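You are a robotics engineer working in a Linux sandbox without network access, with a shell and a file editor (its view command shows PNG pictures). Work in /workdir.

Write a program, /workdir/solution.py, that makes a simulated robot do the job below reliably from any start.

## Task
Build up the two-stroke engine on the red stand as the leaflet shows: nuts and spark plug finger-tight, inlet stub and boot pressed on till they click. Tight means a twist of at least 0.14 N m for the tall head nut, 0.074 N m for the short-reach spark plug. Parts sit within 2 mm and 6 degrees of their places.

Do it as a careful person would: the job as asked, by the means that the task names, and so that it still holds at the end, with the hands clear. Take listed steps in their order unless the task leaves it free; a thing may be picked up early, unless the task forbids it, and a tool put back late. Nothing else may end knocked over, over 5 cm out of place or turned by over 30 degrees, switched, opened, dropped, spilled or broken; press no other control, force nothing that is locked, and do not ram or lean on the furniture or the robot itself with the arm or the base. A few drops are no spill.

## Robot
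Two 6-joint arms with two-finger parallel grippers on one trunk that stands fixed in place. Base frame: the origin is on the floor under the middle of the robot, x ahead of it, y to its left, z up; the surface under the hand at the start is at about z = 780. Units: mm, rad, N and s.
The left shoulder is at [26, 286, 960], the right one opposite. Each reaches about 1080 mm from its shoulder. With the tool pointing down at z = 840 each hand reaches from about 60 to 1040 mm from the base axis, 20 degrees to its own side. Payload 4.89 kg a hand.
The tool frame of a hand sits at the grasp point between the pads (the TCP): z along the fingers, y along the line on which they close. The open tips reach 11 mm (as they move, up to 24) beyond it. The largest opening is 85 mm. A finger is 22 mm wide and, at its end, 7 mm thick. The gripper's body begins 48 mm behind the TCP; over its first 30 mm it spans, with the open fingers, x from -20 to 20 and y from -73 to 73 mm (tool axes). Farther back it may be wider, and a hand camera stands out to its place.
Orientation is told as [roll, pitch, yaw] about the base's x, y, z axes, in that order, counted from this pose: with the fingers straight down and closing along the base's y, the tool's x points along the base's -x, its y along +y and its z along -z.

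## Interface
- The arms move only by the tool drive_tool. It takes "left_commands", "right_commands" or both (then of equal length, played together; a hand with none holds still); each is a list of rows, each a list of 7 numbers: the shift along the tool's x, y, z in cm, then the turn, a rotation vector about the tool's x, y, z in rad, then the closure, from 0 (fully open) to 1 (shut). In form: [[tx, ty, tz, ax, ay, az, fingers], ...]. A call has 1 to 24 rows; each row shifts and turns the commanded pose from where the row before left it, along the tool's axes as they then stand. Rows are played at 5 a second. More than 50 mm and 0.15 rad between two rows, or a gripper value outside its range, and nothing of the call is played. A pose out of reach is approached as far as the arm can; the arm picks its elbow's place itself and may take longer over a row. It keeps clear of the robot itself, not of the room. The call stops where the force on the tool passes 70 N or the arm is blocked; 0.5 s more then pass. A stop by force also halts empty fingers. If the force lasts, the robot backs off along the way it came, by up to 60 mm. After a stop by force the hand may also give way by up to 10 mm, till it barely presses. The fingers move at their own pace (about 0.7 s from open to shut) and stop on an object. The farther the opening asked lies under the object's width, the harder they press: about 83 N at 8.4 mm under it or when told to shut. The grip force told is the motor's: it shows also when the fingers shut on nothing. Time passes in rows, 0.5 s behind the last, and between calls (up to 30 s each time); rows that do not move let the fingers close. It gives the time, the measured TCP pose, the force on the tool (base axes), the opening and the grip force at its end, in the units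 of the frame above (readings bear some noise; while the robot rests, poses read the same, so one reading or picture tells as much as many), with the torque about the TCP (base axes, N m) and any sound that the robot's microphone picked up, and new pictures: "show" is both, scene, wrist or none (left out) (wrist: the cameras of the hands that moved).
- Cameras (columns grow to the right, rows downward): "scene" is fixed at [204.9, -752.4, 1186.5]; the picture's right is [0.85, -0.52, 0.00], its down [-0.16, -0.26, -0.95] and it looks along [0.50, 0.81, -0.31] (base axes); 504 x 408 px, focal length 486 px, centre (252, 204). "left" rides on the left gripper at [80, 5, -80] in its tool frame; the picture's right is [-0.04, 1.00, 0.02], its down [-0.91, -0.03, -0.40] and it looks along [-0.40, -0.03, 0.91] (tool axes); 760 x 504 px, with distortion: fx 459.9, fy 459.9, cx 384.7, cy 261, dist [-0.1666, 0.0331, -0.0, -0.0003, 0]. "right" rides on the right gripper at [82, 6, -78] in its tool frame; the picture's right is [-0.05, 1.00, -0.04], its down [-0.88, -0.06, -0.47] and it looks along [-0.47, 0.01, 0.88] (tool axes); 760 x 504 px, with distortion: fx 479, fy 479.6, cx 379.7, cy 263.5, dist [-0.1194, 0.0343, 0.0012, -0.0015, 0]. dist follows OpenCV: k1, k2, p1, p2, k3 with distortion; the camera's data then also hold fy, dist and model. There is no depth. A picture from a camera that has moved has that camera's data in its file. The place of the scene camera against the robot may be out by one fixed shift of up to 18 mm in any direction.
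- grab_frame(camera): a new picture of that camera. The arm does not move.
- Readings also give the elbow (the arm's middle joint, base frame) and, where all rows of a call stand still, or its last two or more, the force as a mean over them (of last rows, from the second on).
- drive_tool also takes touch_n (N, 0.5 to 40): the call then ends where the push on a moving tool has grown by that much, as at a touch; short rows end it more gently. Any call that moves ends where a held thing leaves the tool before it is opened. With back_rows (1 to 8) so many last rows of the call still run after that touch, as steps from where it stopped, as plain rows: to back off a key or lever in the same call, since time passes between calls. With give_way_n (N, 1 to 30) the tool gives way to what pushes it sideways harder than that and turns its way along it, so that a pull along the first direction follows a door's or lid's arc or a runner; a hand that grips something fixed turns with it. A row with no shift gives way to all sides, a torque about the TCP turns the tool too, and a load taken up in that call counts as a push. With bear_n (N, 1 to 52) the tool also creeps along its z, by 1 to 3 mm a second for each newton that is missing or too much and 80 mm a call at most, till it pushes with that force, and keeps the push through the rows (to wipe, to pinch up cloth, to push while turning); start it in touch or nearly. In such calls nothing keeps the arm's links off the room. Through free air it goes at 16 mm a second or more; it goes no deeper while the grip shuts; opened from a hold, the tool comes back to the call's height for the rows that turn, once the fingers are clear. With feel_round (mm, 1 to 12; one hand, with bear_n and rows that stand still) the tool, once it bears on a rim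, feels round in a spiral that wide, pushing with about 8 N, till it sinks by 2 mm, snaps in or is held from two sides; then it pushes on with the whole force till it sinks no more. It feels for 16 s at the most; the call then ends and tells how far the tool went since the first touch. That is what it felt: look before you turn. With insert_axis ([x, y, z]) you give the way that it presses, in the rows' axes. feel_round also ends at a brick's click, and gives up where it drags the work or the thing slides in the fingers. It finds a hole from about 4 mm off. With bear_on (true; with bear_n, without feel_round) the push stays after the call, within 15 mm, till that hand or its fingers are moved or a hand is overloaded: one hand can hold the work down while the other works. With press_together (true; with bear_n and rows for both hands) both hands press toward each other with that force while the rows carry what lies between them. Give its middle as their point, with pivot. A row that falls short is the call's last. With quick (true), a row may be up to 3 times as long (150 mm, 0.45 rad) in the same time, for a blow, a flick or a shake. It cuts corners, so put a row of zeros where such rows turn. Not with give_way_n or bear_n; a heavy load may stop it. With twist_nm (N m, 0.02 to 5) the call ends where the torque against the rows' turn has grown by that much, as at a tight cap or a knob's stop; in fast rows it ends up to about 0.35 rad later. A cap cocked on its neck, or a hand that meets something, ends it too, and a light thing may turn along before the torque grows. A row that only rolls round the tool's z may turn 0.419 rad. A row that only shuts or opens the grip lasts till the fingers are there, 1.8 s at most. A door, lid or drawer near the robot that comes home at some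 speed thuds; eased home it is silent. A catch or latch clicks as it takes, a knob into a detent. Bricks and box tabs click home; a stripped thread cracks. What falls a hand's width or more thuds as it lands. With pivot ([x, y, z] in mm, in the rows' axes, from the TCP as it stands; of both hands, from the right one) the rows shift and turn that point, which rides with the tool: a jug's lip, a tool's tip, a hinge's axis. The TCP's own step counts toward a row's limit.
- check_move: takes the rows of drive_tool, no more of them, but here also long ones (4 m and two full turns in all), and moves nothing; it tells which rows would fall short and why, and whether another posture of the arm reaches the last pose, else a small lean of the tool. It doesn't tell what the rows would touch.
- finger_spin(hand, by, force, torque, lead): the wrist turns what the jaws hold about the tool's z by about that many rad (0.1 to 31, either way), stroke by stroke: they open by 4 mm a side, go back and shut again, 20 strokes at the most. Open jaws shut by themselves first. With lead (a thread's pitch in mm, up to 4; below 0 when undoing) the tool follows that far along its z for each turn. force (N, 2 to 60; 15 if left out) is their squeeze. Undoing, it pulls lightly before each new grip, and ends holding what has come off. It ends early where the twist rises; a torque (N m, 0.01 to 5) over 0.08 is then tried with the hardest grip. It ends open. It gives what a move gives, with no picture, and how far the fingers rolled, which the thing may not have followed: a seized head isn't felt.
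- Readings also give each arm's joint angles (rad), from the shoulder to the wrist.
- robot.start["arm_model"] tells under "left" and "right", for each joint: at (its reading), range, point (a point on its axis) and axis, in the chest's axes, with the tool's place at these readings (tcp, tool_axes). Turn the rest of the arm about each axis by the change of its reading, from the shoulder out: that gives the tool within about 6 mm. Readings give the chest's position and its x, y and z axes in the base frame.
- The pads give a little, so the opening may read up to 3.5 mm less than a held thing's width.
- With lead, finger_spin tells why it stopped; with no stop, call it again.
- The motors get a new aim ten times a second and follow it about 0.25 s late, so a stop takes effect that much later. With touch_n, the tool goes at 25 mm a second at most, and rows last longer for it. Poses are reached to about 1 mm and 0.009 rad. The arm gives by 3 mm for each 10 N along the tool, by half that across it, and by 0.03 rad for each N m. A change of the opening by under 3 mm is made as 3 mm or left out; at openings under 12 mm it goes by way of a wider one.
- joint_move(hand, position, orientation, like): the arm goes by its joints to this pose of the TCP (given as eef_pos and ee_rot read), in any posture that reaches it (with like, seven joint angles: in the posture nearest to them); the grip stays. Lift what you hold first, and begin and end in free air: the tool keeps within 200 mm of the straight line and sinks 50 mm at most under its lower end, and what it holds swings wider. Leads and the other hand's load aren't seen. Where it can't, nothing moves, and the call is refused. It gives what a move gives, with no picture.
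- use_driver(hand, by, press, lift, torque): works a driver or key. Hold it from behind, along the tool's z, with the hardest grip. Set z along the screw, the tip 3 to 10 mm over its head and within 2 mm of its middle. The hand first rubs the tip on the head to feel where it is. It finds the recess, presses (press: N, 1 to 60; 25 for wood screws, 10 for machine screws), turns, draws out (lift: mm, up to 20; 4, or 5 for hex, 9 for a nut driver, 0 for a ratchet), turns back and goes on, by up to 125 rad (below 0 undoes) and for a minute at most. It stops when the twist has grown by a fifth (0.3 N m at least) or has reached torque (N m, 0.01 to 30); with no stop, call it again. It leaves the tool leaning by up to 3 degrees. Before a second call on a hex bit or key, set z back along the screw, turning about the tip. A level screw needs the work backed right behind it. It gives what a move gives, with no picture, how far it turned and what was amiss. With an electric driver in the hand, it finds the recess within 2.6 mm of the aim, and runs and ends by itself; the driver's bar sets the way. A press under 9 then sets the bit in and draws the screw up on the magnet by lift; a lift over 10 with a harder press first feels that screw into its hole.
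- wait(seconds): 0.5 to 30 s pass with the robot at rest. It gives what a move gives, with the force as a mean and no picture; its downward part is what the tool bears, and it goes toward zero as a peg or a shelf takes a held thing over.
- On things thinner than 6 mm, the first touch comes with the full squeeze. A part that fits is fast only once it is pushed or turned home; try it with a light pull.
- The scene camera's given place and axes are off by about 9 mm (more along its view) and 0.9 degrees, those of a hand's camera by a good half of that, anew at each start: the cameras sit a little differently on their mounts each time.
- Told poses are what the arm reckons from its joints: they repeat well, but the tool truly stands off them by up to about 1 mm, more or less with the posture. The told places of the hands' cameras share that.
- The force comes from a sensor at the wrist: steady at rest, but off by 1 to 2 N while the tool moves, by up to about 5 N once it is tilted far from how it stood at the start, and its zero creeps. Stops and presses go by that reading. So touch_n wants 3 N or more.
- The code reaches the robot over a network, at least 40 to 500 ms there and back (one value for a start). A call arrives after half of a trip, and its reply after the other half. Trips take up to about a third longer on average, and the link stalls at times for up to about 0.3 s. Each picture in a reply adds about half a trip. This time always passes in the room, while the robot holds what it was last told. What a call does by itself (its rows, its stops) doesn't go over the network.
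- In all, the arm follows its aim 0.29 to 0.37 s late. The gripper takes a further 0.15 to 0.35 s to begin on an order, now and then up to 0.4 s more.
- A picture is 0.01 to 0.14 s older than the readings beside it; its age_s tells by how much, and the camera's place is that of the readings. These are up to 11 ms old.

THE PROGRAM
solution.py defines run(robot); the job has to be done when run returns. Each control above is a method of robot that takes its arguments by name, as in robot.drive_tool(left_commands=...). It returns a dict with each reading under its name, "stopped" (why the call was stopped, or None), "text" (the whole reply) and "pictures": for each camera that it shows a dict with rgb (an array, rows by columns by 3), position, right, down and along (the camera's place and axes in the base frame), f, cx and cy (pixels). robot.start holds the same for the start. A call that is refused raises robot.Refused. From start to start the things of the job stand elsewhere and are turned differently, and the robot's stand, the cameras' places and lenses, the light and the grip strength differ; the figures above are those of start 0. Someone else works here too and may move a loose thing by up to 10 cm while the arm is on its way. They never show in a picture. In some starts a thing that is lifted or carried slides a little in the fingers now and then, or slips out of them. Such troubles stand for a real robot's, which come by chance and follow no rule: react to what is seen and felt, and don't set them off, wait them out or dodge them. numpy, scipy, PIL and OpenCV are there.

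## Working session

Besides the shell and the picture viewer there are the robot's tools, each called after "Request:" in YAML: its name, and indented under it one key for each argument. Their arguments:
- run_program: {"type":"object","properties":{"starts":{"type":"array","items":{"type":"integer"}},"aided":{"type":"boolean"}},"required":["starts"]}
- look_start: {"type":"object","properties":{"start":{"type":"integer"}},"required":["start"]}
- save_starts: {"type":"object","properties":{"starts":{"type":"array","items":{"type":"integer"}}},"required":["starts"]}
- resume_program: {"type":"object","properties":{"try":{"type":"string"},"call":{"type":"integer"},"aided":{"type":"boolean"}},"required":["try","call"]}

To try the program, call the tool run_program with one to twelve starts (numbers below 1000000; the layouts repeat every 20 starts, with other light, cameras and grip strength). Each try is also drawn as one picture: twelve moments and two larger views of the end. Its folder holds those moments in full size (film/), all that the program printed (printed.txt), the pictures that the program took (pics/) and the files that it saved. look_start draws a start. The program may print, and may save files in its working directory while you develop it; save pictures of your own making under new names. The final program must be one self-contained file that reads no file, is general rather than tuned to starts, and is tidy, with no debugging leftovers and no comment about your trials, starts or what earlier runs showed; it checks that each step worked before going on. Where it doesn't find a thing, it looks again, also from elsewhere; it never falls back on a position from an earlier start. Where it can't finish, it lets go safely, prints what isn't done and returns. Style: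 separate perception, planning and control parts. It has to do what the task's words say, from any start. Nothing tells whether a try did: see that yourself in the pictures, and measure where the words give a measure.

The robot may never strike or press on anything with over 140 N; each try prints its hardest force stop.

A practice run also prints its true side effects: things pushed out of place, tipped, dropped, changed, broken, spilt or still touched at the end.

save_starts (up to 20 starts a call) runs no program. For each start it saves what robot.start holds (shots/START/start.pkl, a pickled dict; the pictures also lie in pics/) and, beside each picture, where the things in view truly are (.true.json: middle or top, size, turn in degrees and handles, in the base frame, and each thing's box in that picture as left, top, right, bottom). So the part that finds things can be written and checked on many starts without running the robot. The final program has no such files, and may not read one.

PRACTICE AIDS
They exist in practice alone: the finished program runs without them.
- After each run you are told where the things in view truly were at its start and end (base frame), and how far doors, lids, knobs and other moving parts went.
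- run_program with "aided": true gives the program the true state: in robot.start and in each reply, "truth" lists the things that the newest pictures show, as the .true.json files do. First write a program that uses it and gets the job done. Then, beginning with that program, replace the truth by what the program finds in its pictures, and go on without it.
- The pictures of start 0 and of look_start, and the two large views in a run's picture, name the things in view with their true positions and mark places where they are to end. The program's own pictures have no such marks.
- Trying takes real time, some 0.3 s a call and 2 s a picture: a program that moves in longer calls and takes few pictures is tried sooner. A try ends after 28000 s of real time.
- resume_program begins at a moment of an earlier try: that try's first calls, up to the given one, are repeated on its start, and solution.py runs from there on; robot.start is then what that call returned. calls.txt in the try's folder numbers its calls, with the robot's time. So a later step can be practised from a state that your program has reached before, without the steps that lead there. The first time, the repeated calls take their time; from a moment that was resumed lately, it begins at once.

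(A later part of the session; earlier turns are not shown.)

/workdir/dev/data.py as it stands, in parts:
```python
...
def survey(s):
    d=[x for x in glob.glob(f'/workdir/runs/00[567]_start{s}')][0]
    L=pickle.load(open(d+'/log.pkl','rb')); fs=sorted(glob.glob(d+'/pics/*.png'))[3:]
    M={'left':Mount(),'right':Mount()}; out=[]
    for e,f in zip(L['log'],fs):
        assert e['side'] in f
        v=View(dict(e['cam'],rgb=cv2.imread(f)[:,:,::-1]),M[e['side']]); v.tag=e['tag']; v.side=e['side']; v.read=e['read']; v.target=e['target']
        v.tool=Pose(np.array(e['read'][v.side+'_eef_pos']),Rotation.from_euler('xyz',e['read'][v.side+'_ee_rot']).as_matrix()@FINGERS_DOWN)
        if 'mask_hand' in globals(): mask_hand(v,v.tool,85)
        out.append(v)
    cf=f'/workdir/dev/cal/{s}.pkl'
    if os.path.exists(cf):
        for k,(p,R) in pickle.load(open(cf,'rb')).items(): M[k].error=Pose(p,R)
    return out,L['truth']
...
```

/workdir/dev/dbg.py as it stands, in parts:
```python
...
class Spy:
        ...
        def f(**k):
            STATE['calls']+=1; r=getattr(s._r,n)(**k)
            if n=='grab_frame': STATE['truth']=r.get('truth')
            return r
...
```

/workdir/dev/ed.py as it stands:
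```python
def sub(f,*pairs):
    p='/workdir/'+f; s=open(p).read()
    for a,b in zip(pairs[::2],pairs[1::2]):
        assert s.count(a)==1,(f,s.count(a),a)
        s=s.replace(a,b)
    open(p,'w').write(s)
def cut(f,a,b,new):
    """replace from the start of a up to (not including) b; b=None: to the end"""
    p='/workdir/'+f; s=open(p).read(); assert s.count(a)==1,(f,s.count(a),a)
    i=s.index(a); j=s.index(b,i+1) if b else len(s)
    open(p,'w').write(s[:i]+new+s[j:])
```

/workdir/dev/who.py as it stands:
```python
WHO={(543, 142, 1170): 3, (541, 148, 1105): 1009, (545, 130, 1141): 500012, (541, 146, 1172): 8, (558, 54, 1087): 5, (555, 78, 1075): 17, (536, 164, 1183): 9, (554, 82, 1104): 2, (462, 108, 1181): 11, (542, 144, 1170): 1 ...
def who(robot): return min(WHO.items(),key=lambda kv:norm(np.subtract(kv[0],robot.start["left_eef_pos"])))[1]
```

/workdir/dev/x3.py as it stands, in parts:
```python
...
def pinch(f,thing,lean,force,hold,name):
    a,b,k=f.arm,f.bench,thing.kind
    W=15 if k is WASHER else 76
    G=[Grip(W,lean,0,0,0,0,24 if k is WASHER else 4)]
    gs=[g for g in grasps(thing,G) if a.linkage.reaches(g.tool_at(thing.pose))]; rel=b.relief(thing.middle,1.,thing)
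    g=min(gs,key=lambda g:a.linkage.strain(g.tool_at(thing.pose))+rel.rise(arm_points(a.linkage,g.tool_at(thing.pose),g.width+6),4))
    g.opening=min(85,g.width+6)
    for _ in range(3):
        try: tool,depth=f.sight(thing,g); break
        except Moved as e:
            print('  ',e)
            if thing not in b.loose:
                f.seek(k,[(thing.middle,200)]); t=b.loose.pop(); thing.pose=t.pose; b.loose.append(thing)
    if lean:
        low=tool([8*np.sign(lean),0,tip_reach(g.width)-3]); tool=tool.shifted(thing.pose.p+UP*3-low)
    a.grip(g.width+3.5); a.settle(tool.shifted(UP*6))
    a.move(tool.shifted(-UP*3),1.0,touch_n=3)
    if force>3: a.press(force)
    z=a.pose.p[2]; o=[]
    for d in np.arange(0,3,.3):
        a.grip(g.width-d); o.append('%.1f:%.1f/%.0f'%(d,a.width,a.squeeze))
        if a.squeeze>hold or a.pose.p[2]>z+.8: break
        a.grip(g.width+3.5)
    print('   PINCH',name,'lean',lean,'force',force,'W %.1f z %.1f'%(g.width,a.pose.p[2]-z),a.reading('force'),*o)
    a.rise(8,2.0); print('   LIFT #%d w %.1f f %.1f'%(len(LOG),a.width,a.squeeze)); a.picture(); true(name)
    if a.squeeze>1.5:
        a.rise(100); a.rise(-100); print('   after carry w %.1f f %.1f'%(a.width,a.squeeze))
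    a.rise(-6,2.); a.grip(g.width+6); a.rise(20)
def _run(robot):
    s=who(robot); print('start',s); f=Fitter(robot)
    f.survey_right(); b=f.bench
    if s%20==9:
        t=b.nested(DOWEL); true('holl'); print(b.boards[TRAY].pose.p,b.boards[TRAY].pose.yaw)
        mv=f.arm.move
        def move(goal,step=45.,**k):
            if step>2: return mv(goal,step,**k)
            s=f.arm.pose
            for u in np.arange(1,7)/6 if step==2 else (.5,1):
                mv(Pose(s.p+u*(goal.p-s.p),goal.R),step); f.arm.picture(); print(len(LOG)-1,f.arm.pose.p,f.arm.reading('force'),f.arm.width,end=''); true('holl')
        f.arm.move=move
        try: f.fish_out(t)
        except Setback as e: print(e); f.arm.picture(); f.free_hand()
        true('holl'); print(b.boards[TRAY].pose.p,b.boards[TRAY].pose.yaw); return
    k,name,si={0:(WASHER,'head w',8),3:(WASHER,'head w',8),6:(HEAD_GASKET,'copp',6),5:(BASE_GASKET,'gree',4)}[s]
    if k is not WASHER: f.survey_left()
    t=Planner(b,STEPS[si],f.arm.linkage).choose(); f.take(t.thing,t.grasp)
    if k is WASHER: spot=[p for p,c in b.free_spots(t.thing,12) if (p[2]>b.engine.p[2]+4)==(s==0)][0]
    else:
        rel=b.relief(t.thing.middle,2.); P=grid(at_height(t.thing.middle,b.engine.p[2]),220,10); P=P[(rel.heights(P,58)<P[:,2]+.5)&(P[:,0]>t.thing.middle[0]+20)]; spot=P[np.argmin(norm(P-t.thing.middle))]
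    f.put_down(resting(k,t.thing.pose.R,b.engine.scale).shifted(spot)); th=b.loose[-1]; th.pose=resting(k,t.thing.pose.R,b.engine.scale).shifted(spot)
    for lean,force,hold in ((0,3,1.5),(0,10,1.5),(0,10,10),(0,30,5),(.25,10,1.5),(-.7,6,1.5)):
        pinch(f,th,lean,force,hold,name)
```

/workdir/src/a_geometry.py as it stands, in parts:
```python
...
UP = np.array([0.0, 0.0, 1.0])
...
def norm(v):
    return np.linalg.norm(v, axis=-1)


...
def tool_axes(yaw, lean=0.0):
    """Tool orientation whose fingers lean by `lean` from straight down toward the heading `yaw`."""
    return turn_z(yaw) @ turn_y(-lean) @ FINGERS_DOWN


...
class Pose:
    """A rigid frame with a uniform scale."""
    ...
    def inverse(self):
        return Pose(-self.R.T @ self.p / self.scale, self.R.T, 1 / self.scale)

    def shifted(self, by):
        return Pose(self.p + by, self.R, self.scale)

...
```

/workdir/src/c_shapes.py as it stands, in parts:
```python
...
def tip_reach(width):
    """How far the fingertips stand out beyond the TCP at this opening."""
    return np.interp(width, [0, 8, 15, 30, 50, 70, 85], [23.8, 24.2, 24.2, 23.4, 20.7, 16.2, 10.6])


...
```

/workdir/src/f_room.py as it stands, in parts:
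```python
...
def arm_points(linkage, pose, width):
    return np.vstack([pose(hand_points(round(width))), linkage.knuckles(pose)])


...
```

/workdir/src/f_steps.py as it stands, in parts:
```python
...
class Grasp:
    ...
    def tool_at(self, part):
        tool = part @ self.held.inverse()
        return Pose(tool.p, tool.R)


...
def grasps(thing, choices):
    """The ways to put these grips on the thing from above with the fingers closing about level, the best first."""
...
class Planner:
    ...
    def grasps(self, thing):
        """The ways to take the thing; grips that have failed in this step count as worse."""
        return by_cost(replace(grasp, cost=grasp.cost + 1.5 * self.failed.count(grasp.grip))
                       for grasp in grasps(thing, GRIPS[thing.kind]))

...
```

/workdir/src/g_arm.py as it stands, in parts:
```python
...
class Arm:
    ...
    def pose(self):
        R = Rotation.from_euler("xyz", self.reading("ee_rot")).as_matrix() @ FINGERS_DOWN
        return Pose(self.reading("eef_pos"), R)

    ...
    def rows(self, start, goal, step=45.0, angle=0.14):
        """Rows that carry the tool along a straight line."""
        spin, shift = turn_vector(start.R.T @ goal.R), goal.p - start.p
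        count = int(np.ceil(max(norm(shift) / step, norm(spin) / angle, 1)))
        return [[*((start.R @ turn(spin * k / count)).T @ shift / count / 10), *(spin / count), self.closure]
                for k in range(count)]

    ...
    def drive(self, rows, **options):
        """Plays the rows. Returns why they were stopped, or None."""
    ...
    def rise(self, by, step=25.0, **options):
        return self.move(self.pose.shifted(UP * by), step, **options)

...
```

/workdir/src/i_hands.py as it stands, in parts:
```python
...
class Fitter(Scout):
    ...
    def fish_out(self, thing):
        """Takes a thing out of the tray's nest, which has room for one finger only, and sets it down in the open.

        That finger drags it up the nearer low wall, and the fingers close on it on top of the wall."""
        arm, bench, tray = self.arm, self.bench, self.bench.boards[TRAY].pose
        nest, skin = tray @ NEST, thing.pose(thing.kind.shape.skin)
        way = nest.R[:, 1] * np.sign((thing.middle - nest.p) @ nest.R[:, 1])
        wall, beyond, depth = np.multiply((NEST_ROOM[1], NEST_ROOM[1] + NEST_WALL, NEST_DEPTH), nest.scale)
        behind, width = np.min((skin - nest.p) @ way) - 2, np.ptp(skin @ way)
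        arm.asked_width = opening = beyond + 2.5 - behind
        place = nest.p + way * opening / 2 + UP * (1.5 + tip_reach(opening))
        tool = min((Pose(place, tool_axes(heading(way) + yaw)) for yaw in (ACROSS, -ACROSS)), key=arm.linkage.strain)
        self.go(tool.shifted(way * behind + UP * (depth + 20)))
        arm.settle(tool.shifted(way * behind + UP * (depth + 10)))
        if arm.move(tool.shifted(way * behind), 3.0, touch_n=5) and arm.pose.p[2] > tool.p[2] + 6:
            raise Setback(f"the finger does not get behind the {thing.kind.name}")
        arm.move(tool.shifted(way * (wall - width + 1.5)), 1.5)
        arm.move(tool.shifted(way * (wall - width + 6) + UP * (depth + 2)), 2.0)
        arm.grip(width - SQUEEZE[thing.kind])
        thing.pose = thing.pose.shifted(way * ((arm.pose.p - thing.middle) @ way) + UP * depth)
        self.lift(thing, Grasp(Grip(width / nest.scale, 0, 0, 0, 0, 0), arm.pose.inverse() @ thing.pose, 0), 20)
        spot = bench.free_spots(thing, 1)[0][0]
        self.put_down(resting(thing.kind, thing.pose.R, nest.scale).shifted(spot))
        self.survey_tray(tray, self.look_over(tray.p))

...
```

```bash
cd /workdir/dev
cat > /tmp/e.py <<'EOF'
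import sys; sys.path.insert(0,'/workdir/dev')
from ed import *
sub('src/i_hands.py','''        arm.move(tool.shifted(way * (wall - width + 1.5)), 1.5)
        arm.move(tool.shifted(way * (wall - width + 6) + UP * (depth + 2)), 2.0)
''','''        against = tool.shifted(way * (wall - width + 2))
        arm.drive(arm.rows(arm.pose, against, 2.5) + arm.rows(against, against.shifted(way * 15 + UP * (depth + 2)), 6.5))
''')
cut('dev/x3.py',"        mv=f.arm.move","        try: f.fish_out","")
sub('dev/x3.py',"def _run(robot):\n","""_main=_run
def _run(robot):
    if min(norm(np.subtract(k,robot.start["left_eef_pos"])) for k in WHO)>2: return _main(robot)
    try: _exp(robot)
    except Exception as e: print('EXC',repr(e))
def _exp(robot):
""","((0,3,1.5),(0,10,1.5),(0,10,10),(0,30,5),(.25,10,1.5),(-.7,6,1.5))","((-1.0,6,3),(-1.15,6,3),(-1.25,6,3),(-.85,6,3),(-.5,6,3))",
"    gs=[g for g in grasps(thing,G) if","""    def mk(yaw):
        R=tool_axes(yaw,lean); return Grasp(G[0],replace(Pose(UP*3-R@[8*np.sign(lean),0,tip_reach(W*thing.pose.scale)-3.3],R).inverse(),scale=thing.pose.scale),0)
    gs=[g for g in map(mk,np.arange(G[0].sides)*2*np.pi/G[0].sides) if""",
"""    if lean:
        low=tool([8*np.sign(lean),0,tip_reach(g.width)-3]); tool=tool.shifted(thing.pose.p+UP*3-low)
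""","","    g.opening=min(85,g.width+6)\n","""    g.opening=min(85,g.width+6); r=rel.rise(arm_points(a.linkage,g.tool_at(thing.pose),g.width+6),2)
    if r>2.5: return print('   NO ROOM',lean,r)
""","np.arange(0,3,.3)","np.arange(0.4,2.5,.5)")
EOF
python3 /tmp/e.py; grep -n -A6 "def tool_axes" ../src/a_geometry.py; grep -n -B1 -A22 "^class Pose" ../src/a_geometry.py;  python3 -c "
from data import *
print(tool_axes(0,-1.)@[-8,0,0])"; cd ..; ./mk.sh dev/who.py dev/x3.py
```

```text
77:def tool_axes(yaw, lean=0.0):
78-    """Tool orientation whose fingers lean by `lean` from straight down toward the heading `yaw`."""
79-    return turn_z(yaw) @ turn_y(-lean) @ FINGERS_DOWN
80-
81-
82-@dataclass
83-class Pose:
82-@dataclass
83:class Pose:
84-    """A rigid frame with a uniform scale."""
85-    p: np.ndarray
86-    R: np.ndarray = field(default_factory=lambda: np.eye(3))
87-    scale: float = 1.0
88-
89-    def __call__(self, points):
90-        return np.asarray(points, float) @ self.R.T * self.scale + self.p
91-
92-    def __matmul__(self, other):
93-        return Pose(self(other.p), self.R @ other.R, self.scale * other.scale)
94-
95-    def inverse(self):
96-        return Pose(-self.R.T @ self.p / self.scale, self.R.T, 1 / self.scale)
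97-
98-    def shifted(self, by):
99-        return Pose(self.p + by, self.R, self.scale)
100-
101-    @property
102-    def yaw(self):
103-        return heading(self.R[:, 0])
104-
105-    @property
[ 4.32  0.   -6.73]
```

Request:
run_program:
  starts: [9,0,111,113,114,115,116,117,118,119,101,107]
  aided: true

```text
start 9: the program ran to its end; ended at 108 s after 34 calls; force stops 0; side effects: none; picture: runs/026_start9/film.png
truly, at the start (base frame, mm): reed valve block middle [343.0, -225.0, 807.0], turned 154.0 degrees; green base gasket middle [350.0, 295.0, 803.0], turned -87.0 degrees; finned cylinder barrel middle [550.0, 289.0, 826.0], turned 22.0 degrees; copper head gasket middle [342.0, 425.0, 803.0], turned 113.0 degrees; cylinder head middle [485.0, 434.0, 810.0], turned -87.0 degrees; hollow dowel middle [538.0, -67.0, 794.0], turned -12.0 degrees; head washer middle [355.0, -51.0, 797.0], turned 97.0 degrees; hollow dowel middle [442.0, -107.0, 794.0], turned 149.0 degrees; head washer middle [355.0, -93.0, 797.0], turned 82.0 degrees; head washer middle [355.0, -137.0, 797.0], turned -95.0 degrees; rubber inlet stub middle [491.0, -140.0, 803.0], turned 94.0 degrees; tall head nut middle [414.0, -164.0, 794.0], turned 139.0 degrees; tall head nut middle [562.0, -170.0, 794.0], turned -48.0 degrees; tall head nut middle [497.0, -201.0, 794.0], turned -86.0 degrees; tall head nut middle [507.0, -258.0, 785.0], turned 100.0 degrees; short-reach spark plug middle [556.0, -245.0, 797.0], turned -23.0 degrees
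truly, at the end (base frame, mm): reed valve block middle [350.0, -216.0, 807.0], turned 151.0 degrees; green base gasket middle [350.0, 295.0, 803.0], turned -87.0 degrees; finned cylinder barrel middle [550.0, 289.0, 826.0], turned 22.0 degrees; copper head gasket middle [342.0, 425.0, 803.0], turned 113.0 degrees; cylinder head middle [485.0, 434.0, 810.0], turned -87.0 degrees; hollow dowel middle [553.0, -65.0, 792.0], turned -92.0 degrees; hollow dowel middle [455.0, -103.0, 794.0], turned 147.0 degrees; head washer middle [368.0, -85.0, 797.0], turned 79.0 degrees; head washer middle [366.0, -129.0, 797.0], turned -98.0 degrees; rubber inlet stub middle [502.0, -138.0, 803.0], turned 91.0 degrees; tall head nut middle [422.0, -161.0, 794.0], turned -140.0 degrees; tall head nut middle [569.0, -174.0, 794.0], turned -135.0 degrees; tall head nut middle [502.0, -200.0, 794.0], turned -173.0 degrees; tall head nut middle [507.0, -258.0, 785.0], turned 100.0 degrees; short-reach spark plug middle [562.0, -246.0, 797.0], turned -25.0 degrees; spark plug boot middle [442.0, -213.0, 797.0], turned -110.0 degrees
start 9
  engine 0.82 [478.29 115.53 780.  ] y-86.6 t0.0 s 0.9626
  cal 6 789 0.17 [ 0.75 -1.14 -6.81] [ 2.08 -2.01 -0.62]
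  engine 0.79 [474.68 116.51 778.27] y-86.6 t0.0 s 0.9749
  cal 11 1488 0.22 [ 0.46 -0.85 -6.68] [ 2.61 -0.82 -1.51]
  engine 0.79 [474.63 116.58 778.48] y-86.5 t0.0 s 0.9744
  search bo70 do80 sp61 wa86 wa87 wa86 wa85 do75 re77 in77 nu54 nu54 nu53 nu50
    TRUE []
[ 452.28 -131.62  778.48] -1.56395275570081
      100 to5 d[ -0.1  -0.7 -28.6] F[ 0.  -0.2  0.9] Tz0.02 w21.6/0  
the fingers missed the dowel
    TRUE []
[ 452.28 -131.62  778.48] -1.56395275570081
                                                                                                                                                                                                                                                                                                                                                                                                                                                                                                                                                                                                                                                                                                                                                                                                                                                                                                                                                                                                                                                                                                                                                                                                                                                                                                                                                                                                                                                                                                                                                            
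END real 302 step None

start 0: the program ran to its end; ended at 175 s after 97 calls; force stops 0; side effects: none; picture: runs/026_start0/film.png
truly, at the start (base frame, mm): reed valve block middle [718.0, -296.0, 807.0], turned 49.0 degrees; green base gasket middle [505.0, 196.0, 805.0], turned -84.0 degrees; finned cylinder barrel middle [694.0, 203.0, 827.0], turned 115.0 degrees; copper head gasket middle [492.0, 323.0, 805.0], turned -73.0 degrees; cylinder head middle [610.0, 332.0, 812.0], turned -160.0 degrees; hollow dowel middle [523.0, -208.0, 795.0], turned -127.0 degrees; head washer middle [541.0, -138.0, 798.0], turned 108.0 degrees; hollow dowel middle [731.0, -113.0, 795.0], turned -176.0 degrees; head washer middle [544.0, -180.0, 798.0], turned 67.0 degrees; head washer middle [547.0, -222.0, 798.0], turned 98.0 degrees; head washer middle [549.0, -262.0, 798.0], turned 91.0 degrees; rubber inlet stub middle [614.0, -338.0, 795.0], turned 27.0 degrees; tall head nut middle [668.0, -314.0, 794.0], turned -6.0 degrees; tall head nut middle [607.0, -119.0, 795.0], turned -170.0 degrees; tall head nut middle [754.0, -249.0, 795.0], turned -152.0 degrees; tall head nut middle [665.0, -173.0, 795.0], turned -114.0 degrees
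truly, at the end (base frame, mm): reed valve block middle [720.0, -301.0, 807.0], turned 49.0 degrees; green base gasket middle [505.0, 196.0, 805.0], turned -84.0 degrees; finned cylinder barrel middle [694.0, 203.0, 827.0], turned 115.0 degrees; copper head gasket middle [492.0, 323.0, 805.0], turned -73.0 degrees; cylinder head middle [610.0, 332.0, 812.0], turned -160.0 degrees; hollow dowel middle [525.0, -213.0, 795.0], turned -127.0 degrees; head washer middle [543.0, -143.0, 798.0], turned 108.0 degrees; hollow dowel middle [733.0, -118.0, 795.0], turned -176.0 degrees; head washer middle [623.0, -223.0, 789.0], turned 71.0 degrees; head washer middle [549.0, -226.0, 798.0], turned 99.0 degrees; head washer middle [552.0, -268.0, 798.0], turned 91.0 degrees; rubber inlet stub middle [615.0, -340.0, 795.0], turned 27.0 degrees; tall head nut middle [670.0, -331.0, 789.0], turned -73.0 degrees; tall head nut middle [609.0, -124.0, 795.0], turned -170.0 degrees; tall head nut middle [755.0, -253.0, 795.0], turned -152.0 degrees; tall head nut middle [666.0, -177.0, 795.0], turned -115.0 degrees
 TRUE [([641.0, -220.0, 796.0], [795.0, 797.0])]
   after carry w 13.5 f 5.4
   NO ROOM -1.15 7.948822571960591
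   NO ROOM -1.25 18.42575936860578
    again #15 0.68 [-0.26  0.12  0.  ] 0 deg
      125 to3 d[ 0.2 -0.1 -4.1] F[-0.5 -0.5  1. ] Tz-0.10 w17.2/0 STOP 
      127 be6 d[0.1 0.  0. ] F[-0.6 -0.4  6.1] Tz-0.07 w17.2/0  
   PINCH head w lean -0.85 force 6 W 14.2 z 0.1 [-0.7 -0.3  0.5] 0.4:13.5/1 0.9:13.5/0 1.4:12.5/0 1.9:12.5/0 2.4:11.7/0
   LIFT #16 w 17.7 f 0.2
    TRUE [([633.0, -221.0, 789.0], [788.0, 790.0])]
    again #17 0.62 [-8.26 -1.08  0.  ] 0 deg
   the washer has moved
    again #18 0.61 [ 0.02 -0.33  0.  ] 0 deg
      155 to3 d[-0.1  0.3 -3.9] F[-0.7 -0.2  1.2] Tz-0.04 w17.7/0 STOP 
      157 be6 d[ 0.1  0.  -0.1] F[-1.8 -0.6  6. ] Tz-0.04 w17.7/0  
   PINCH head w lean -0.5 force 6 W 14.2 z 0.2 [-0.8 -0.4  0.1] 0.4:13.5/0 0.9:13.5/0 1.4:12.5/0 1.9:12.5/0 2.4:11.7/0
   LIFT #19 w 17.7 f 0.1
    TRUE [([623.0, -223.0, 789.0], [788.0, 790.0])]
                                                                                                                                                                                                                                                                                                                                                                                                                                                                                                                                                                                                                                                                                                                                                                                                                                                                                                                                                                                                                                                                                                                                                                                                                                                                                                                                                                                                                                                                                                                                                            
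END real 475 step None

start 111: the program ran to its end; ended at 168 s after 52 calls; force stops 0; side effects: none; picture: runs/026_start111/film.png
truly, at the start (base frame, mm): reed valve block middle [692.0, -169.0, 803.0], turned 10.0 degrees; green base gasket middle [498.0, 129.0, 808.0], turned -81.0 degrees; finned cylinder barrel middle [639.0, 152.0, 831.0], turned -81.0 degrees; copper head gasket middle [477.0, 258.0, 808.0], turned 113.0 degrees; cylinder head middle [614.0, 269.0, 815.0], turned -37.0 degrees; hollow dowel middle [792.0, -423.0, 791.0], turned -108.0 degrees; head washer middle [529.0, -258.0, 802.0], turned 107.0 degrees; hollow dowel middle [652.0, -293.0, 799.0], turned 19.0 degrees; head washer middle [534.0, -300.0, 802.0], turned -82.0 degrees; head washer middle [540.0, -342.0, 802.0], turned -104.0 degrees; head washer middle [546.0, -384.0, 802.0], turned 91.0 degrees; rubber inlet stub middle [755.0, -330.0, 808.0], turned -128.0 degrees; tall head nut middle [661.0, -268.0, 799.0], turned -116.0 degrees; tall head nut middle [537.0, -368.0, 799.0], turned -88.0 degrees; tall head nut middle [605.0, -434.0, 799.0], turned -35.0 degrees; tall head nut middle [582.0, -400.0, 799.0], turned 168.0 degrees
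truly, at the end (base frame, mm): reed valve block middle [692.0, -169.0, 803.0], turned 10.0 degrees; green base gasket middle [498.0, 129.0, 808.0], turned -81.0 degrees; finned cylinder barrel middle [639.0, 152.0, 831.0], turned -81.0 degrees; copper head gasket middle [477.0, 258.0, 808.0], turned 113.0 degrees; cylinder head middle [614.0, 269.0, 815.0], turned -37.0 degrees; hollow dowel middle [792.0, -423.0, 791.0], turned -108.0 degrees; head washer middle [529.0, -258.0, 802.0], turned 107.0 degrees; hollow dowel middle [652.0, -293.0, 799.0], turned 19.0 degrees; head washer middle [534.0, -300.0, 802.0], turned -82.0 degrees; head washer middle [540.0, -342.0, 802.0], turned -104.0 degrees; head washer middle [546.0, -384.0, 802.0], turned 91.0 degrees; rubber inlet stub middle [755.0, -330.0, 808.0], turned -128.0 degrees; tall head nut middle [661.0, -268.0, 799.0], turned -116.0 degrees; tall head nut middle [537.0, -368.0, 799.0], turned -88.0 degrees; tall head nut middle [605.0, -434.0, 799.0], turned -35.0 degrees; tall head nut middle [582.0, -400.0, 799.0], turned 168.0 degrees
  engine 0.66 [625.27 -55.21 780.  ] y-67.8 t0.0 s 0.9606
  cal 6 1230 0.15 [ 3.6  -3.29 -5.14] [-10.5    8.58   0.2 ]
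  engine 0.75 [623.83 -48.18 783.25] y-67.7 t0.0 s 0.9614
  cal 11 2034 0.24 [ 3.82 -2.78 -5.63] [-10.84   7.51   2.76]
  engine 0.74 [623.93 -48.27 784.13] y-67.8 t0.0 s 0.9609
  search bo82 in82 wa88 wa87 wa87 wa87 nu59 do68 do68 nu58 nu58 nu55 sp53 re65
  cal 9 1513 0.17 [ 0.67 -0.59 -5.82] [-6.19 -4.52 -1.43]
  search he89 ba79 ba86 he67
  exhaust 1 -81 lead 4 [-81.0]
  exhaust 1 -81 lead 4 [-81.0]
  exhaust 2 -81 lead 17 [-81.0]
  exhaust 3 -81 lead 55 [-81.0]
STEP 0 reed block t 160 call 48 real 369
Stopped: the fingers cannot get at the reed block. Not done: reed block, inlet stub, dowel, dowel, base gasket, barrel, head gasket, head, washer, washer, washer, washer, nut, nut, nut, nut, spark plug, boot.
                                                                                                                                                                                                                                                                                                                                                                                                                                                                                                                                                                                                                                                                                                                                                                                                                                                                                                                                                                                                                                                                                                                                                                                                                                                                                                                                                                                                                                                                                                                                                            
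END real 378 step 0

start 113: the program ran to its end; ended at 1915 s after 897 calls; force stops 0; side effects: none; picture: runs/026_start113/film.png
truly, at the start (base frame, mm): reed valve block middle [505.0, -98.0, 801.0], turned 89.0 degrees; green base gasket middle [318.0, 272.0, 798.0], turned -80.0 degrees; finned cylinder barrel middle [432.0, 239.0, 819.0], turned 103.0 degrees; copper head gasket middle [299.0, 383.0, 797.0], turned -99.0 degrees; cylinder head middle [408.0, 396.0, 804.0], turned 78.0 degrees; hollow dowel middle [357.0, -145.0, 788.0], turned 24.0 degrees; hollow dowel middle [432.0, -186.0, 788.0], turned -153.0 degrees; head washer middle [338.0, -207.0, 790.0], turned -75.0 degrees; rubber inlet stub middle [504.0, -165.0, 796.0], turned 0.0 degrees; tall head nut middle [583.0, -263.0, 779.0], turned 177.0 degrees; tall head nut middle [498.0, -41.0, 779.0], turned 103.0 degrees; tall head nut middle [414.0, -203.0, 787.0], turned 80.0 degrees; tall head nut middle [493.0, -288.0, 779.0], turned 172.0 degrees; short-reach spark plug middle [404.0, -255.0, 791.0], turned 44.0 degrees; spark plug boot middle [451.0, -289.0, 786.0], turned -123.0 degrees; paper offcut middle [714.0, 164.0, 790.0], its own corners [[673.0, 210.0, 784.0], [707.0, 114.0, 773.0], [733.0, 129.0, 788.0], [743.0, 209.0, 814.0]], 100% lying open
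truly, at the end (base frame, mm): reed valve block middle [458.0, 20.0, 842.0], turned 94.0 degrees; finned cylinder barrel middle [447.0, 87.0, 884.0], turned -86.0 degrees; cylinder head middle [454.0, 87.0, 932.0], turned -86.0 degrees; rubber inlet stub middle [458.0, 20.0, 865.0], turned 65.0 degrees; tall head nut middle [426.0, 112.0, 948.0], turned -164.0 degrees; tall head nut middle [477.0, 115.0, 948.0], turned -172.0 degrees; tall head nut middle [481.0, 63.0, 948.0], turned -54.0 degrees; tall head nut middle [429.0, 60.0, 948.0], turned -35.0 degrees; short-reach spark plug middle [454.0, 87.0, 950.0], turned 10.0 degrees; spark plug boot middle [454.0, 87.0, 975.0], turned -152.0 degrees
eg
      1857 to4 d[ -0.6   0.6 -19.1] F[-0.6 -1.5  1. ] Tz0.05 w25.9/0  
    hand #127 0.20 [0.07 0.01 0.02] [ 0. -0.  0.] w15.5/22
    hand #128 0.20 [0.23 0.05 0.07] [ 0. -0.  0.] w15.5/20
    follow 0.59 [ 0.07 -0.24 -0.  ] 0.01
      1872 to4.5 d[ 0.1  0.1 -8.9] F[-2.1 -2.   2.3] Tz0.04 w18.7/35  
      1874 to4.5 d[-0.2 -0.1 -3.1] F[-2.8 -1.7  2.1] Tz0.01 w18.7/35 STOP 
      1876 be8 d[ 0.2 -0.4 -2.2] F[-4.9 -1.   2.7] Tz0.09 w18.7/35  
      1878 to4.5 d[ -0.3   0.1 -10.3] F[-3.  -1.3  3.5] Tz0.03 w18.7/35 STOP 
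    lower aim [-0.16  0.17] left -0.2 meets 21.6 fall 0.0
      1891 to5 d[  0.2   0.2 -28.9] F[-0.8 -0.7  2.3] Tz0.04 w0.0/43 STOP 
      1893 be20 d[ 0.   0.4 -0.2] F[-2.6 -2.4 20.3] Tz0.04 w0.0/43  
      1895 be38 d[-0.2  0.1 -0.2] F[-4.7 -5.3 39.5] Tz0.03 w0.0/43  
      1897 be52 d[-0.1 -0.5 -1. ] F[-6.4 -7.7 51.6] Tz0.03 w0.0/43  heard: snap
    follow 0.63 [ 0.07  0.23 -0.  ] 0.01
    seat #130 0.76 [-0.08 -0.04 -0.45] y-1.4 t0.2
boot: on
                                                                                                                                                                                                                                                                                                                                                                                                                                                                                                                                                                                                                                                                                                                                                                                                                                                                                                                                                                                                                                                                                                                                                                                                                                                                                                                                                                                                                                                                                                                                                            
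END real 6397 step 17

start 114: the program ran to its end; ended at 2012 s after 884 calls; force stops 0; side effects: none; picture: runs/026_start114/film.png
truly, at the start (base frame, mm): reed valve block middle [372.0, -313.0, 816.0], turned -143.0 degrees; finned cylinder barrel middle [493.0, 252.0, 835.0], turned 75.0 degrees; cylinder head middle [435.0, 347.0, 820.0], turned -155.0 degrees; hollow dowel middle [422.0, -203.0, 803.0], turned -83.0 degrees; head washer middle [309.0, -183.0, 806.0], turned 99.0 degrees; hollow dowel middle [389.0, -187.0, 803.0], turned 0.0 degrees; head washer middle [309.0, -224.0, 806.0], turned -105.0 degrees; head washer middle [311.0, -267.0, 806.0], turned -102.0 degrees; head washer middle [312.0, -309.0, 806.0], turned -80.0 degrees; rubber inlet stub middle [445.0, -159.0, 812.0], turned -72.0 degrees; tall head nut middle [345.0, -370.0, 803.0], turned -100.0 degrees; tall head nut middle [442.0, -221.0, 803.0], turned 40.0 degrees; tall head nut middle [453.0, -359.0, 803.0], turned 13.0 degrees; tall head nut middle [436.0, -276.0, 803.0], turned -98.0 degrees; short-reach spark plug middle [421.0, -370.0, 806.0], turned -31.0 degrees; spark plug boot middle [523.0, -344.0, 807.0], turned 97.0 degrees
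truly, at the end (base frame, mm): reed valve block middle [440.0, -55.0, 860.0], turned -99.0 degrees; finned cylinder barrel middle [444.0, 16.0, 903.0], turned -99.0 degrees; cylinder head middle [450.0, 15.0, 953.0], turned 81.0 degrees; rubber inlet stub middle [440.0, -55.0, 884.0], turned 25.0 degrees; tall head nut middle [420.0, -8.0, 969.0], turned 149.0 degrees; tall head nut middle [428.0, 45.0, 969.0], turned -158.0 degrees; tall head nut middle [473.0, -16.0, 969.0], turned -128.0 degrees; tall head nut middle [481.0, 37.0, 969.0], turned -119.0 degrees; short-reach spark plug middle [450.0, 15.0, 971.0], turned 86.0 degrees; spark plug boot middle [450.0, 15.0, 997.0], turned -110.0 degrees
h22 p2 s0 E open 8.0 fall 0.0
    again #138 0.79 [10.05 -3.54  0.  ] 6 deg
  the boot has moved
    plan seat [ 533. -347.  807.] 1.0/1.0 a1.07 h33 p4 s0 open 8.0 fall 0.0
    again #139 0.83 [-0.08  0.08  0.  ] 0 deg
      1953 to4 d[  0.3   0.  -18.6] F[ 1.1 -0.1  0.3] Tz-0.03 w26.5/0  
      1954 to4 d[-0.5 -0.6 -0.7] F[2.3 0.7 1.4] Tz-0.03 w26.5/0  
    hand #140 0.24 [-0.06  0.01 -0.03] [0.1 0.  0. ] w13.9/3
    hand #141 0.22 [-0.05  0.    0.02] [ 0.6  1.9 -0.1] w13.9/4
    follow 0.46 [-0.23 -0.35 -0.  ] 0.03
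      1974 to4.5 d[-0.7 -0.8 -7.4] F[-1.9  3.9 -0.4] Tz-0.54 w19.7/37  
      1976 to4.5 d[  0.2   0.4 -18.1] F[-1.2  4.3  1.7] Tz-0.56 w19.7/37  
    lower aim [0.28 0.32] left -0.8 meets 22.4 fall 0.0
      1991 to5 d[ -0.7   0.5 -29.3] F[0.  0.6 2.2] Tz0.01 w0.0/50 STOP 
      1993 be20 d[ 0.   0.  -1.6] F[-2.  -1.5 20.8] Tz0.01 w0.0/61  heard: snap
    follow 0.56 [ 0.44  0.34 -0.  ] 0.01
    seat #143 0.72 [-0.04  0.03 -0.3 ] y0.3 t0.3
boot: on
                                                                                                                                                                                                                                                                                                                                                                                                                                                                                                                                                                                                                                                                                                                                                                                                                                                                                                                                                                                                                                                                                                                                                                                                                                                                                                                                                                                                                                                                                                                                                            
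END real 6454 step 17

start 115: the program ran to its end; ended at 388 s after 160 calls; force stops 0; side effects: none; picture: runs/026_start115/film.png
truly, at the start (base frame, mm): reed valve block middle [613.0, -94.0, 815.0], turned 64.0 degrees; green base gasket middle [509.0, 263.0, 809.0], turned -86.0 degrees; finned cylinder barrel middle [702.0, 235.0, 834.0], turned 78.0 degrees; copper head gasket middle [499.0, 391.0, 809.0], turned -69.0 degrees; cylinder head middle [629.0, 394.0, 816.0], turned 129.0 degrees; hollow dowel middle [617.0, -213.0, 802.0], turned 124.0 degrees; head washer middle [506.0, -126.0, 805.0], turned -104.0 degrees; hollow dowel middle [660.0, -250.0, 802.0], turned -65.0 degrees; head washer middle [512.0, -168.0, 805.0], turned -68.0 degrees; head washer middle [518.0, -212.0, 805.0], turned -94.0 degrees; head washer middle [523.0, -254.0, 805.0], turned -76.0 degrees; rubber inlet stub middle [648.0, -189.0, 811.0], turned -147.0 degrees; tall head nut middle [585.0, -210.0, 802.0], turned 47.0 degrees; tall head nut middle [508.0, -298.0, 802.0], turned 103.0 degrees; tall head nut middle [566.0, -300.0, 802.0], turned 56.0 degrees; tall head nut middle [690.0, -240.0, 802.0], turned 89.0 degrees
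truly, at the end (base frame, mm): reed valve block middle [660.0, 5.0, 860.0], turned 96.0 degrees; green base gasket middle [509.0, 263.0, 809.0], turned -86.0 degrees; finned cylinder barrel middle [702.0, 235.0, 834.0], turned 78.0 degrees; copper head gasket middle [499.0, 391.0, 809.0], turned -69.0 degrees; cylinder head middle [629.0, 394.0, 816.0], turned 129.0 degrees; head washer middle [506.0, -126.0, 805.0], turned -104.0 degrees; hollow dowel middle [660.0, -250.0, 802.0], turned -65.0 degrees; head washer middle [512.0, -168.0, 805.0], turned -68.0 degrees; head washer middle [518.0, -212.0, 805.0], turned -94.0 degrees; head washer middle [523.0, -254.0, 805.0], turned -76.0 degrees; rubber inlet stub middle [660.0, 5.0, 885.0], turned -88.0 degrees; tall head nut middle [583.0, -207.0, 802.0], turned 129.0 degrees; tall head nut middle [504.0, -298.0, 802.0], turned -175.0 degrees; tall head nut middle [564.0, -297.0, 802.0], turned 138.0 degrees; tall head nut middle [687.0, -239.0, 802.0], turned 171.0 degrees; short-reach spark plug middle [623.0, -302.0, 805.0], turned -73.0 degrees
2 -0.12] [-0.1 -0.  -0.3] w9.5/72
    follow 0.72 [ 0.13  0.08 -0.  ] 0.03
      290 to4.5 d[ 0.1 -0.2 -8.1] F[-0.5  1.6 -0.2] Tz-0.10 w9.5/72  
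      295 to4.5 d[  0.3   0.  -91.9] F[-0.6  2.2  0. ] Tz-0.12 w9.5/72 STOP 
      298 be8 d[-0.3  0.  -0.1] F[-2.  -0.3  9.4] Tz-0.10 w9.5/72  
      307 be8,fe3.5 d[-0.7 -0.5 -1.7] F[-0.6  1.9 -0.1] Tz-0.18 w9.5/73 it sank and bears again, or is held from two sides; the commanded pose 
      309 to4.5 d[0. 0. 0.] F[-0.5  2.  -0.1] Tz-0.15 w9.5/72 STOP 
      310 be18 d[-0.2  0.2 -0.7] F[-4.5 -3.2 17.8] Tz-0.19 w9.5/72  
    lower aim [0.19 0.16] left 1.0 meets 101.5 fall 0.0
    follow 0.70 [-0.06  0.06  0.  ] -0.01
    seat #40 0.73 [-0.25 -0.16  1.03] y0.2 t0.1
dowel: on
STEP 3 dowel t 322 call 133 real 574
  search do45
  search do36
  search do70
Stopped: the fingers cannot get at the dowel. Not done: dowel, base gasket, barrel, head gasket, head, washer, washer, washer, washer, nut, nut, nut, nut, spark plug, boot.
                                                                                                                                                                                                                                                                                                                                                                                                                                                                                                                                                                                                                                                                                                                                                                                                                                                                                                                                                                                                                                                                                                                                                                                                                                                                                                                                                                                                                                                                                                                                                            
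END real 645 step 3

start 116: the program ran to its end; ended at 1998 s after 1010 calls; force stops 0; side effects: none; picture: runs/026_start116/film.png
truly, at the start (base frame, mm): reed valve block middle [633.0, -161.0, 813.0], turned 168.0 degrees; green base gasket middle [568.0, 200.0, 806.0], turned -86.0 degrees; finned cylinder barrel middle [771.0, 229.0, 833.0], turned 95.0 degrees; copper head gasket middle [559.0, 334.0, 806.0], turned -70.0 degrees; cylinder head middle [689.0, 325.0, 814.0], turned -149.0 degrees; hollow dowel middle [763.0, -192.0, 800.0], turned -174.0 degrees; head washer middle [565.0, -153.0, 803.0], turned 98.0 degrees; hollow dowel middle [689.0, -125.0, 800.0], turned -124.0 degrees; head washer middle [567.0, -198.0, 803.0], turned -78.0 degrees; head washer middle [568.0, -243.0, 803.0], turned 104.0 degrees; head washer middle [569.0, -288.0, 803.0], turned 59.0 degrees; rubber inlet stub middle [730.0, -294.0, 809.0], turned 165.0 degrees; tall head nut middle [682.0, -323.0, 800.0], turned 107.0 degrees; tall head nut middle [706.0, -132.0, 800.0], turned 22.0 degrees; tall head nut middle [787.0, -322.0, 800.0], turned -106.0 degrees; tall head nut middle [559.0, -336.0, 800.0], turned -129.0 degrees
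truly, at the end (base frame, mm): reed valve block middle [702.0, -51.0, 860.0], turned -86.0 degrees; finned cylinder barrel middle [689.0, 24.0, 905.0], turned -86.0 degrees; cylinder head middle [696.0, 25.0, 959.0], turned 94.0 degrees; head washer middle [669.0, -6.0, 966.0], turned -74.0 degrees; head washer middle [665.0, 51.0, 966.0], turned 127.0 degrees; rubber inlet stub middle [702.0, -51.0, 886.0], turned -162.0 degrees; tall head nut middle [670.0, -6.0, 977.0], turned 41.0 degrees; tall head nut middle [727.0, -2.0, 977.0], turned 80.0 degrees; tall head nut middle [665.0, 51.0, 977.0], turned 53.0 degrees; short-reach spark plug middle [696.0, 25.0, 979.0], turned -89.0 degrees; spark plug boot middle [696.0, 25.0, 1006.0], turned 178.0 degrees
5 real 5573
    plan seat [ 663. -238.  803.] 0.6/0.3 a-1.07 h33 p4 s0 open 8.0 fall 0.0
    again #186 0.65 [ 0.99 -0.71  0.  ] 0 deg
      1942 to4 d[  0.4   0.7 -21. ] F[-0.3  0.2 -0.5] Tz-0.07 w27.6/0  
    hand #187 0.36 [-0.02  0.   -0.03] [-0.4  1.3 -0.6] w17.9/27
    hand #188 0.37 [-0.01  0.06  0.01] [ 0. -0. -0.] w17.9/27
    follow 0.37 [-0.01  0.06 -0.  ] -0.00
      1961 to4.5 d[ 0.2  0.  -8.7] F[-0.7  0.8 -1.4] Tz-0.14 w20.7/54  
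      1963 to4.5 d[  0.7   0.  -19.1] F[-0.5  1.  -1.5] Tz-0.15 w20.7/54  
    lower aim [-0.78  0.05] left -1.4 meets 23.9 fall 0.0
      1977 to5 d[  0.1  -0.1 -31.2] F[ 0.  -0.1 -0.1] Tz-0.04 w0.0/59 STOP 
      1979 be20 d[-0.2  0.  -0.2] F[-0.8 -1.1 19.8] Tz-0.04 w0.0/64  
      1981 be38 d[ 0.1  0.1 -0.3] F[-2.7 -2.7 38.7] Tz-0.04 w0.0/64  
      1982 be52 d[-0.1 -0.4 -1.2] F[-3.9 -4.  51.6] Tz-0.02 w0.0/64  heard: snap
    follow 0.55 [ 0.07 -0.04 -0.  ] 0.05
    seat #190 0.73 [-0.02 -0.39 -0.04] y1.8 t0.2
boot: on
                                                                                                                                                                                                                                                                                                                                                                                                                                                                                                                                                                                                                                                                                                                                                                                                                                                                                                                                                                                                                                                                                                                                                                                                                                                                                                                                                                                                                                                                                                                                                            
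END real 5747 step 17

start 117: the program ran to its end; ended at 1505 s after 812 calls; force stops 0; side effects: none; picture: runs/026_start117/film.png
truly, at the start (base frame, mm): reed valve block middle [741.0, -315.0, 804.0], turned 79.0 degrees; green base gasket middle [670.0, 124.0, 797.0], turned -100.0 degrees; finned cylinder barrel middle [793.0, 103.0, 822.0], turned -133.0 degrees; copper head gasket middle [692.0, 237.0, 797.0], turned -129.0 degrees; cylinder head middle [814.0, 216.0, 805.0], turned -100.0 degrees; hollow dowel middle [705.0, -485.0, 789.0], turned -14.0 degrees; head washer middle [565.0, -269.0, 792.0], turned 60.0 degrees; hollow dowel middle [526.0, -445.0, 789.0], turned -49.0 degrees; head washer middle [556.0, -313.0, 792.0], turned -82.0 degrees; head washer middle [548.0, -357.0, 792.0], turned 69.0 degrees; head washer middle [539.0, -402.0, 792.0], turned 67.0 degrees; rubber inlet stub middle [595.0, -452.0, 798.0], turned 161.0 degrees; tall head nut middle [667.0, -398.0, 789.0], turned 31.0 degrees; tall head nut middle [634.0, -470.0, 789.0], turned 147.0 degrees; tall head nut middle [519.0, -384.0, 789.0], turned -69.0 degrees; tall head nut middle [678.0, -430.0, 789.0], turned 44.0 degrees
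truly, at the end (base frame, mm): reed valve block middle [784.0, -168.0, 849.0], turned 105.0 degrees; finned cylinder barrel middle [758.0, -97.0, 895.0], turned -74.0 degrees; cylinder head middle [765.0, -95.0, 948.0], turned 106.0 degrees; head washer middle [799.0, -116.0, 955.0], turned 76.0 degrees; head washer middle [729.0, -75.0, 955.0], turned -42.0 degrees; head washer middle [744.0, -131.0, 955.0], turned 75.0 degrees; head washer middle [784.0, -61.0, 955.0], turned 95.0 degrees; rubber inlet stub middle [784.0, -168.0, 875.0], turned -93.0 degrees; tall head nut middle [744.0, -130.0, 966.0], turned 72.0 degrees; tall head nut middle [799.0, -115.0, 966.0], turned -10.0 degrees; tall head nut middle [729.0, -75.0, 966.0], turned 106.0 degrees; tall head nut middle [784.0, -60.0, 966.0], turned 101.0 degrees; short-reach spark plug middle [765.0, -95.0, 968.0], turned -179.0 degrees; spark plug boot middle [765.0, -95.0, 995.0], turned -172.0 degrees
 0.61 [-0.03 -0.04 -0.06] y45.6 t0.1
spark plug: on
STEP 17 boot t 1452 call 784 real 5195
    plan seat [ 732. -433.  792.] 1.0/1.0 a1.07 h37 p4 s0 open 8.0 fall 0.0
    again #122 0.74 [-1.38 -1.43  0.  ] 0 deg
      1462 to4 d[  0.5  -0.2 -20.5] F[ 1.8  0.8 -1.1] Tz-0.05 w26.8/0  
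    hand #123 0.22 [ 0.15 -0.02  0.08] [-0. -0. -0.] w16.5/8
    hand #124 0.27 [-0.11 -0.05 -0.06] [-0. -0. -0.] w16.5/8
    follow 0.56 [ 0.15  0.05 -0.  ] -0.03
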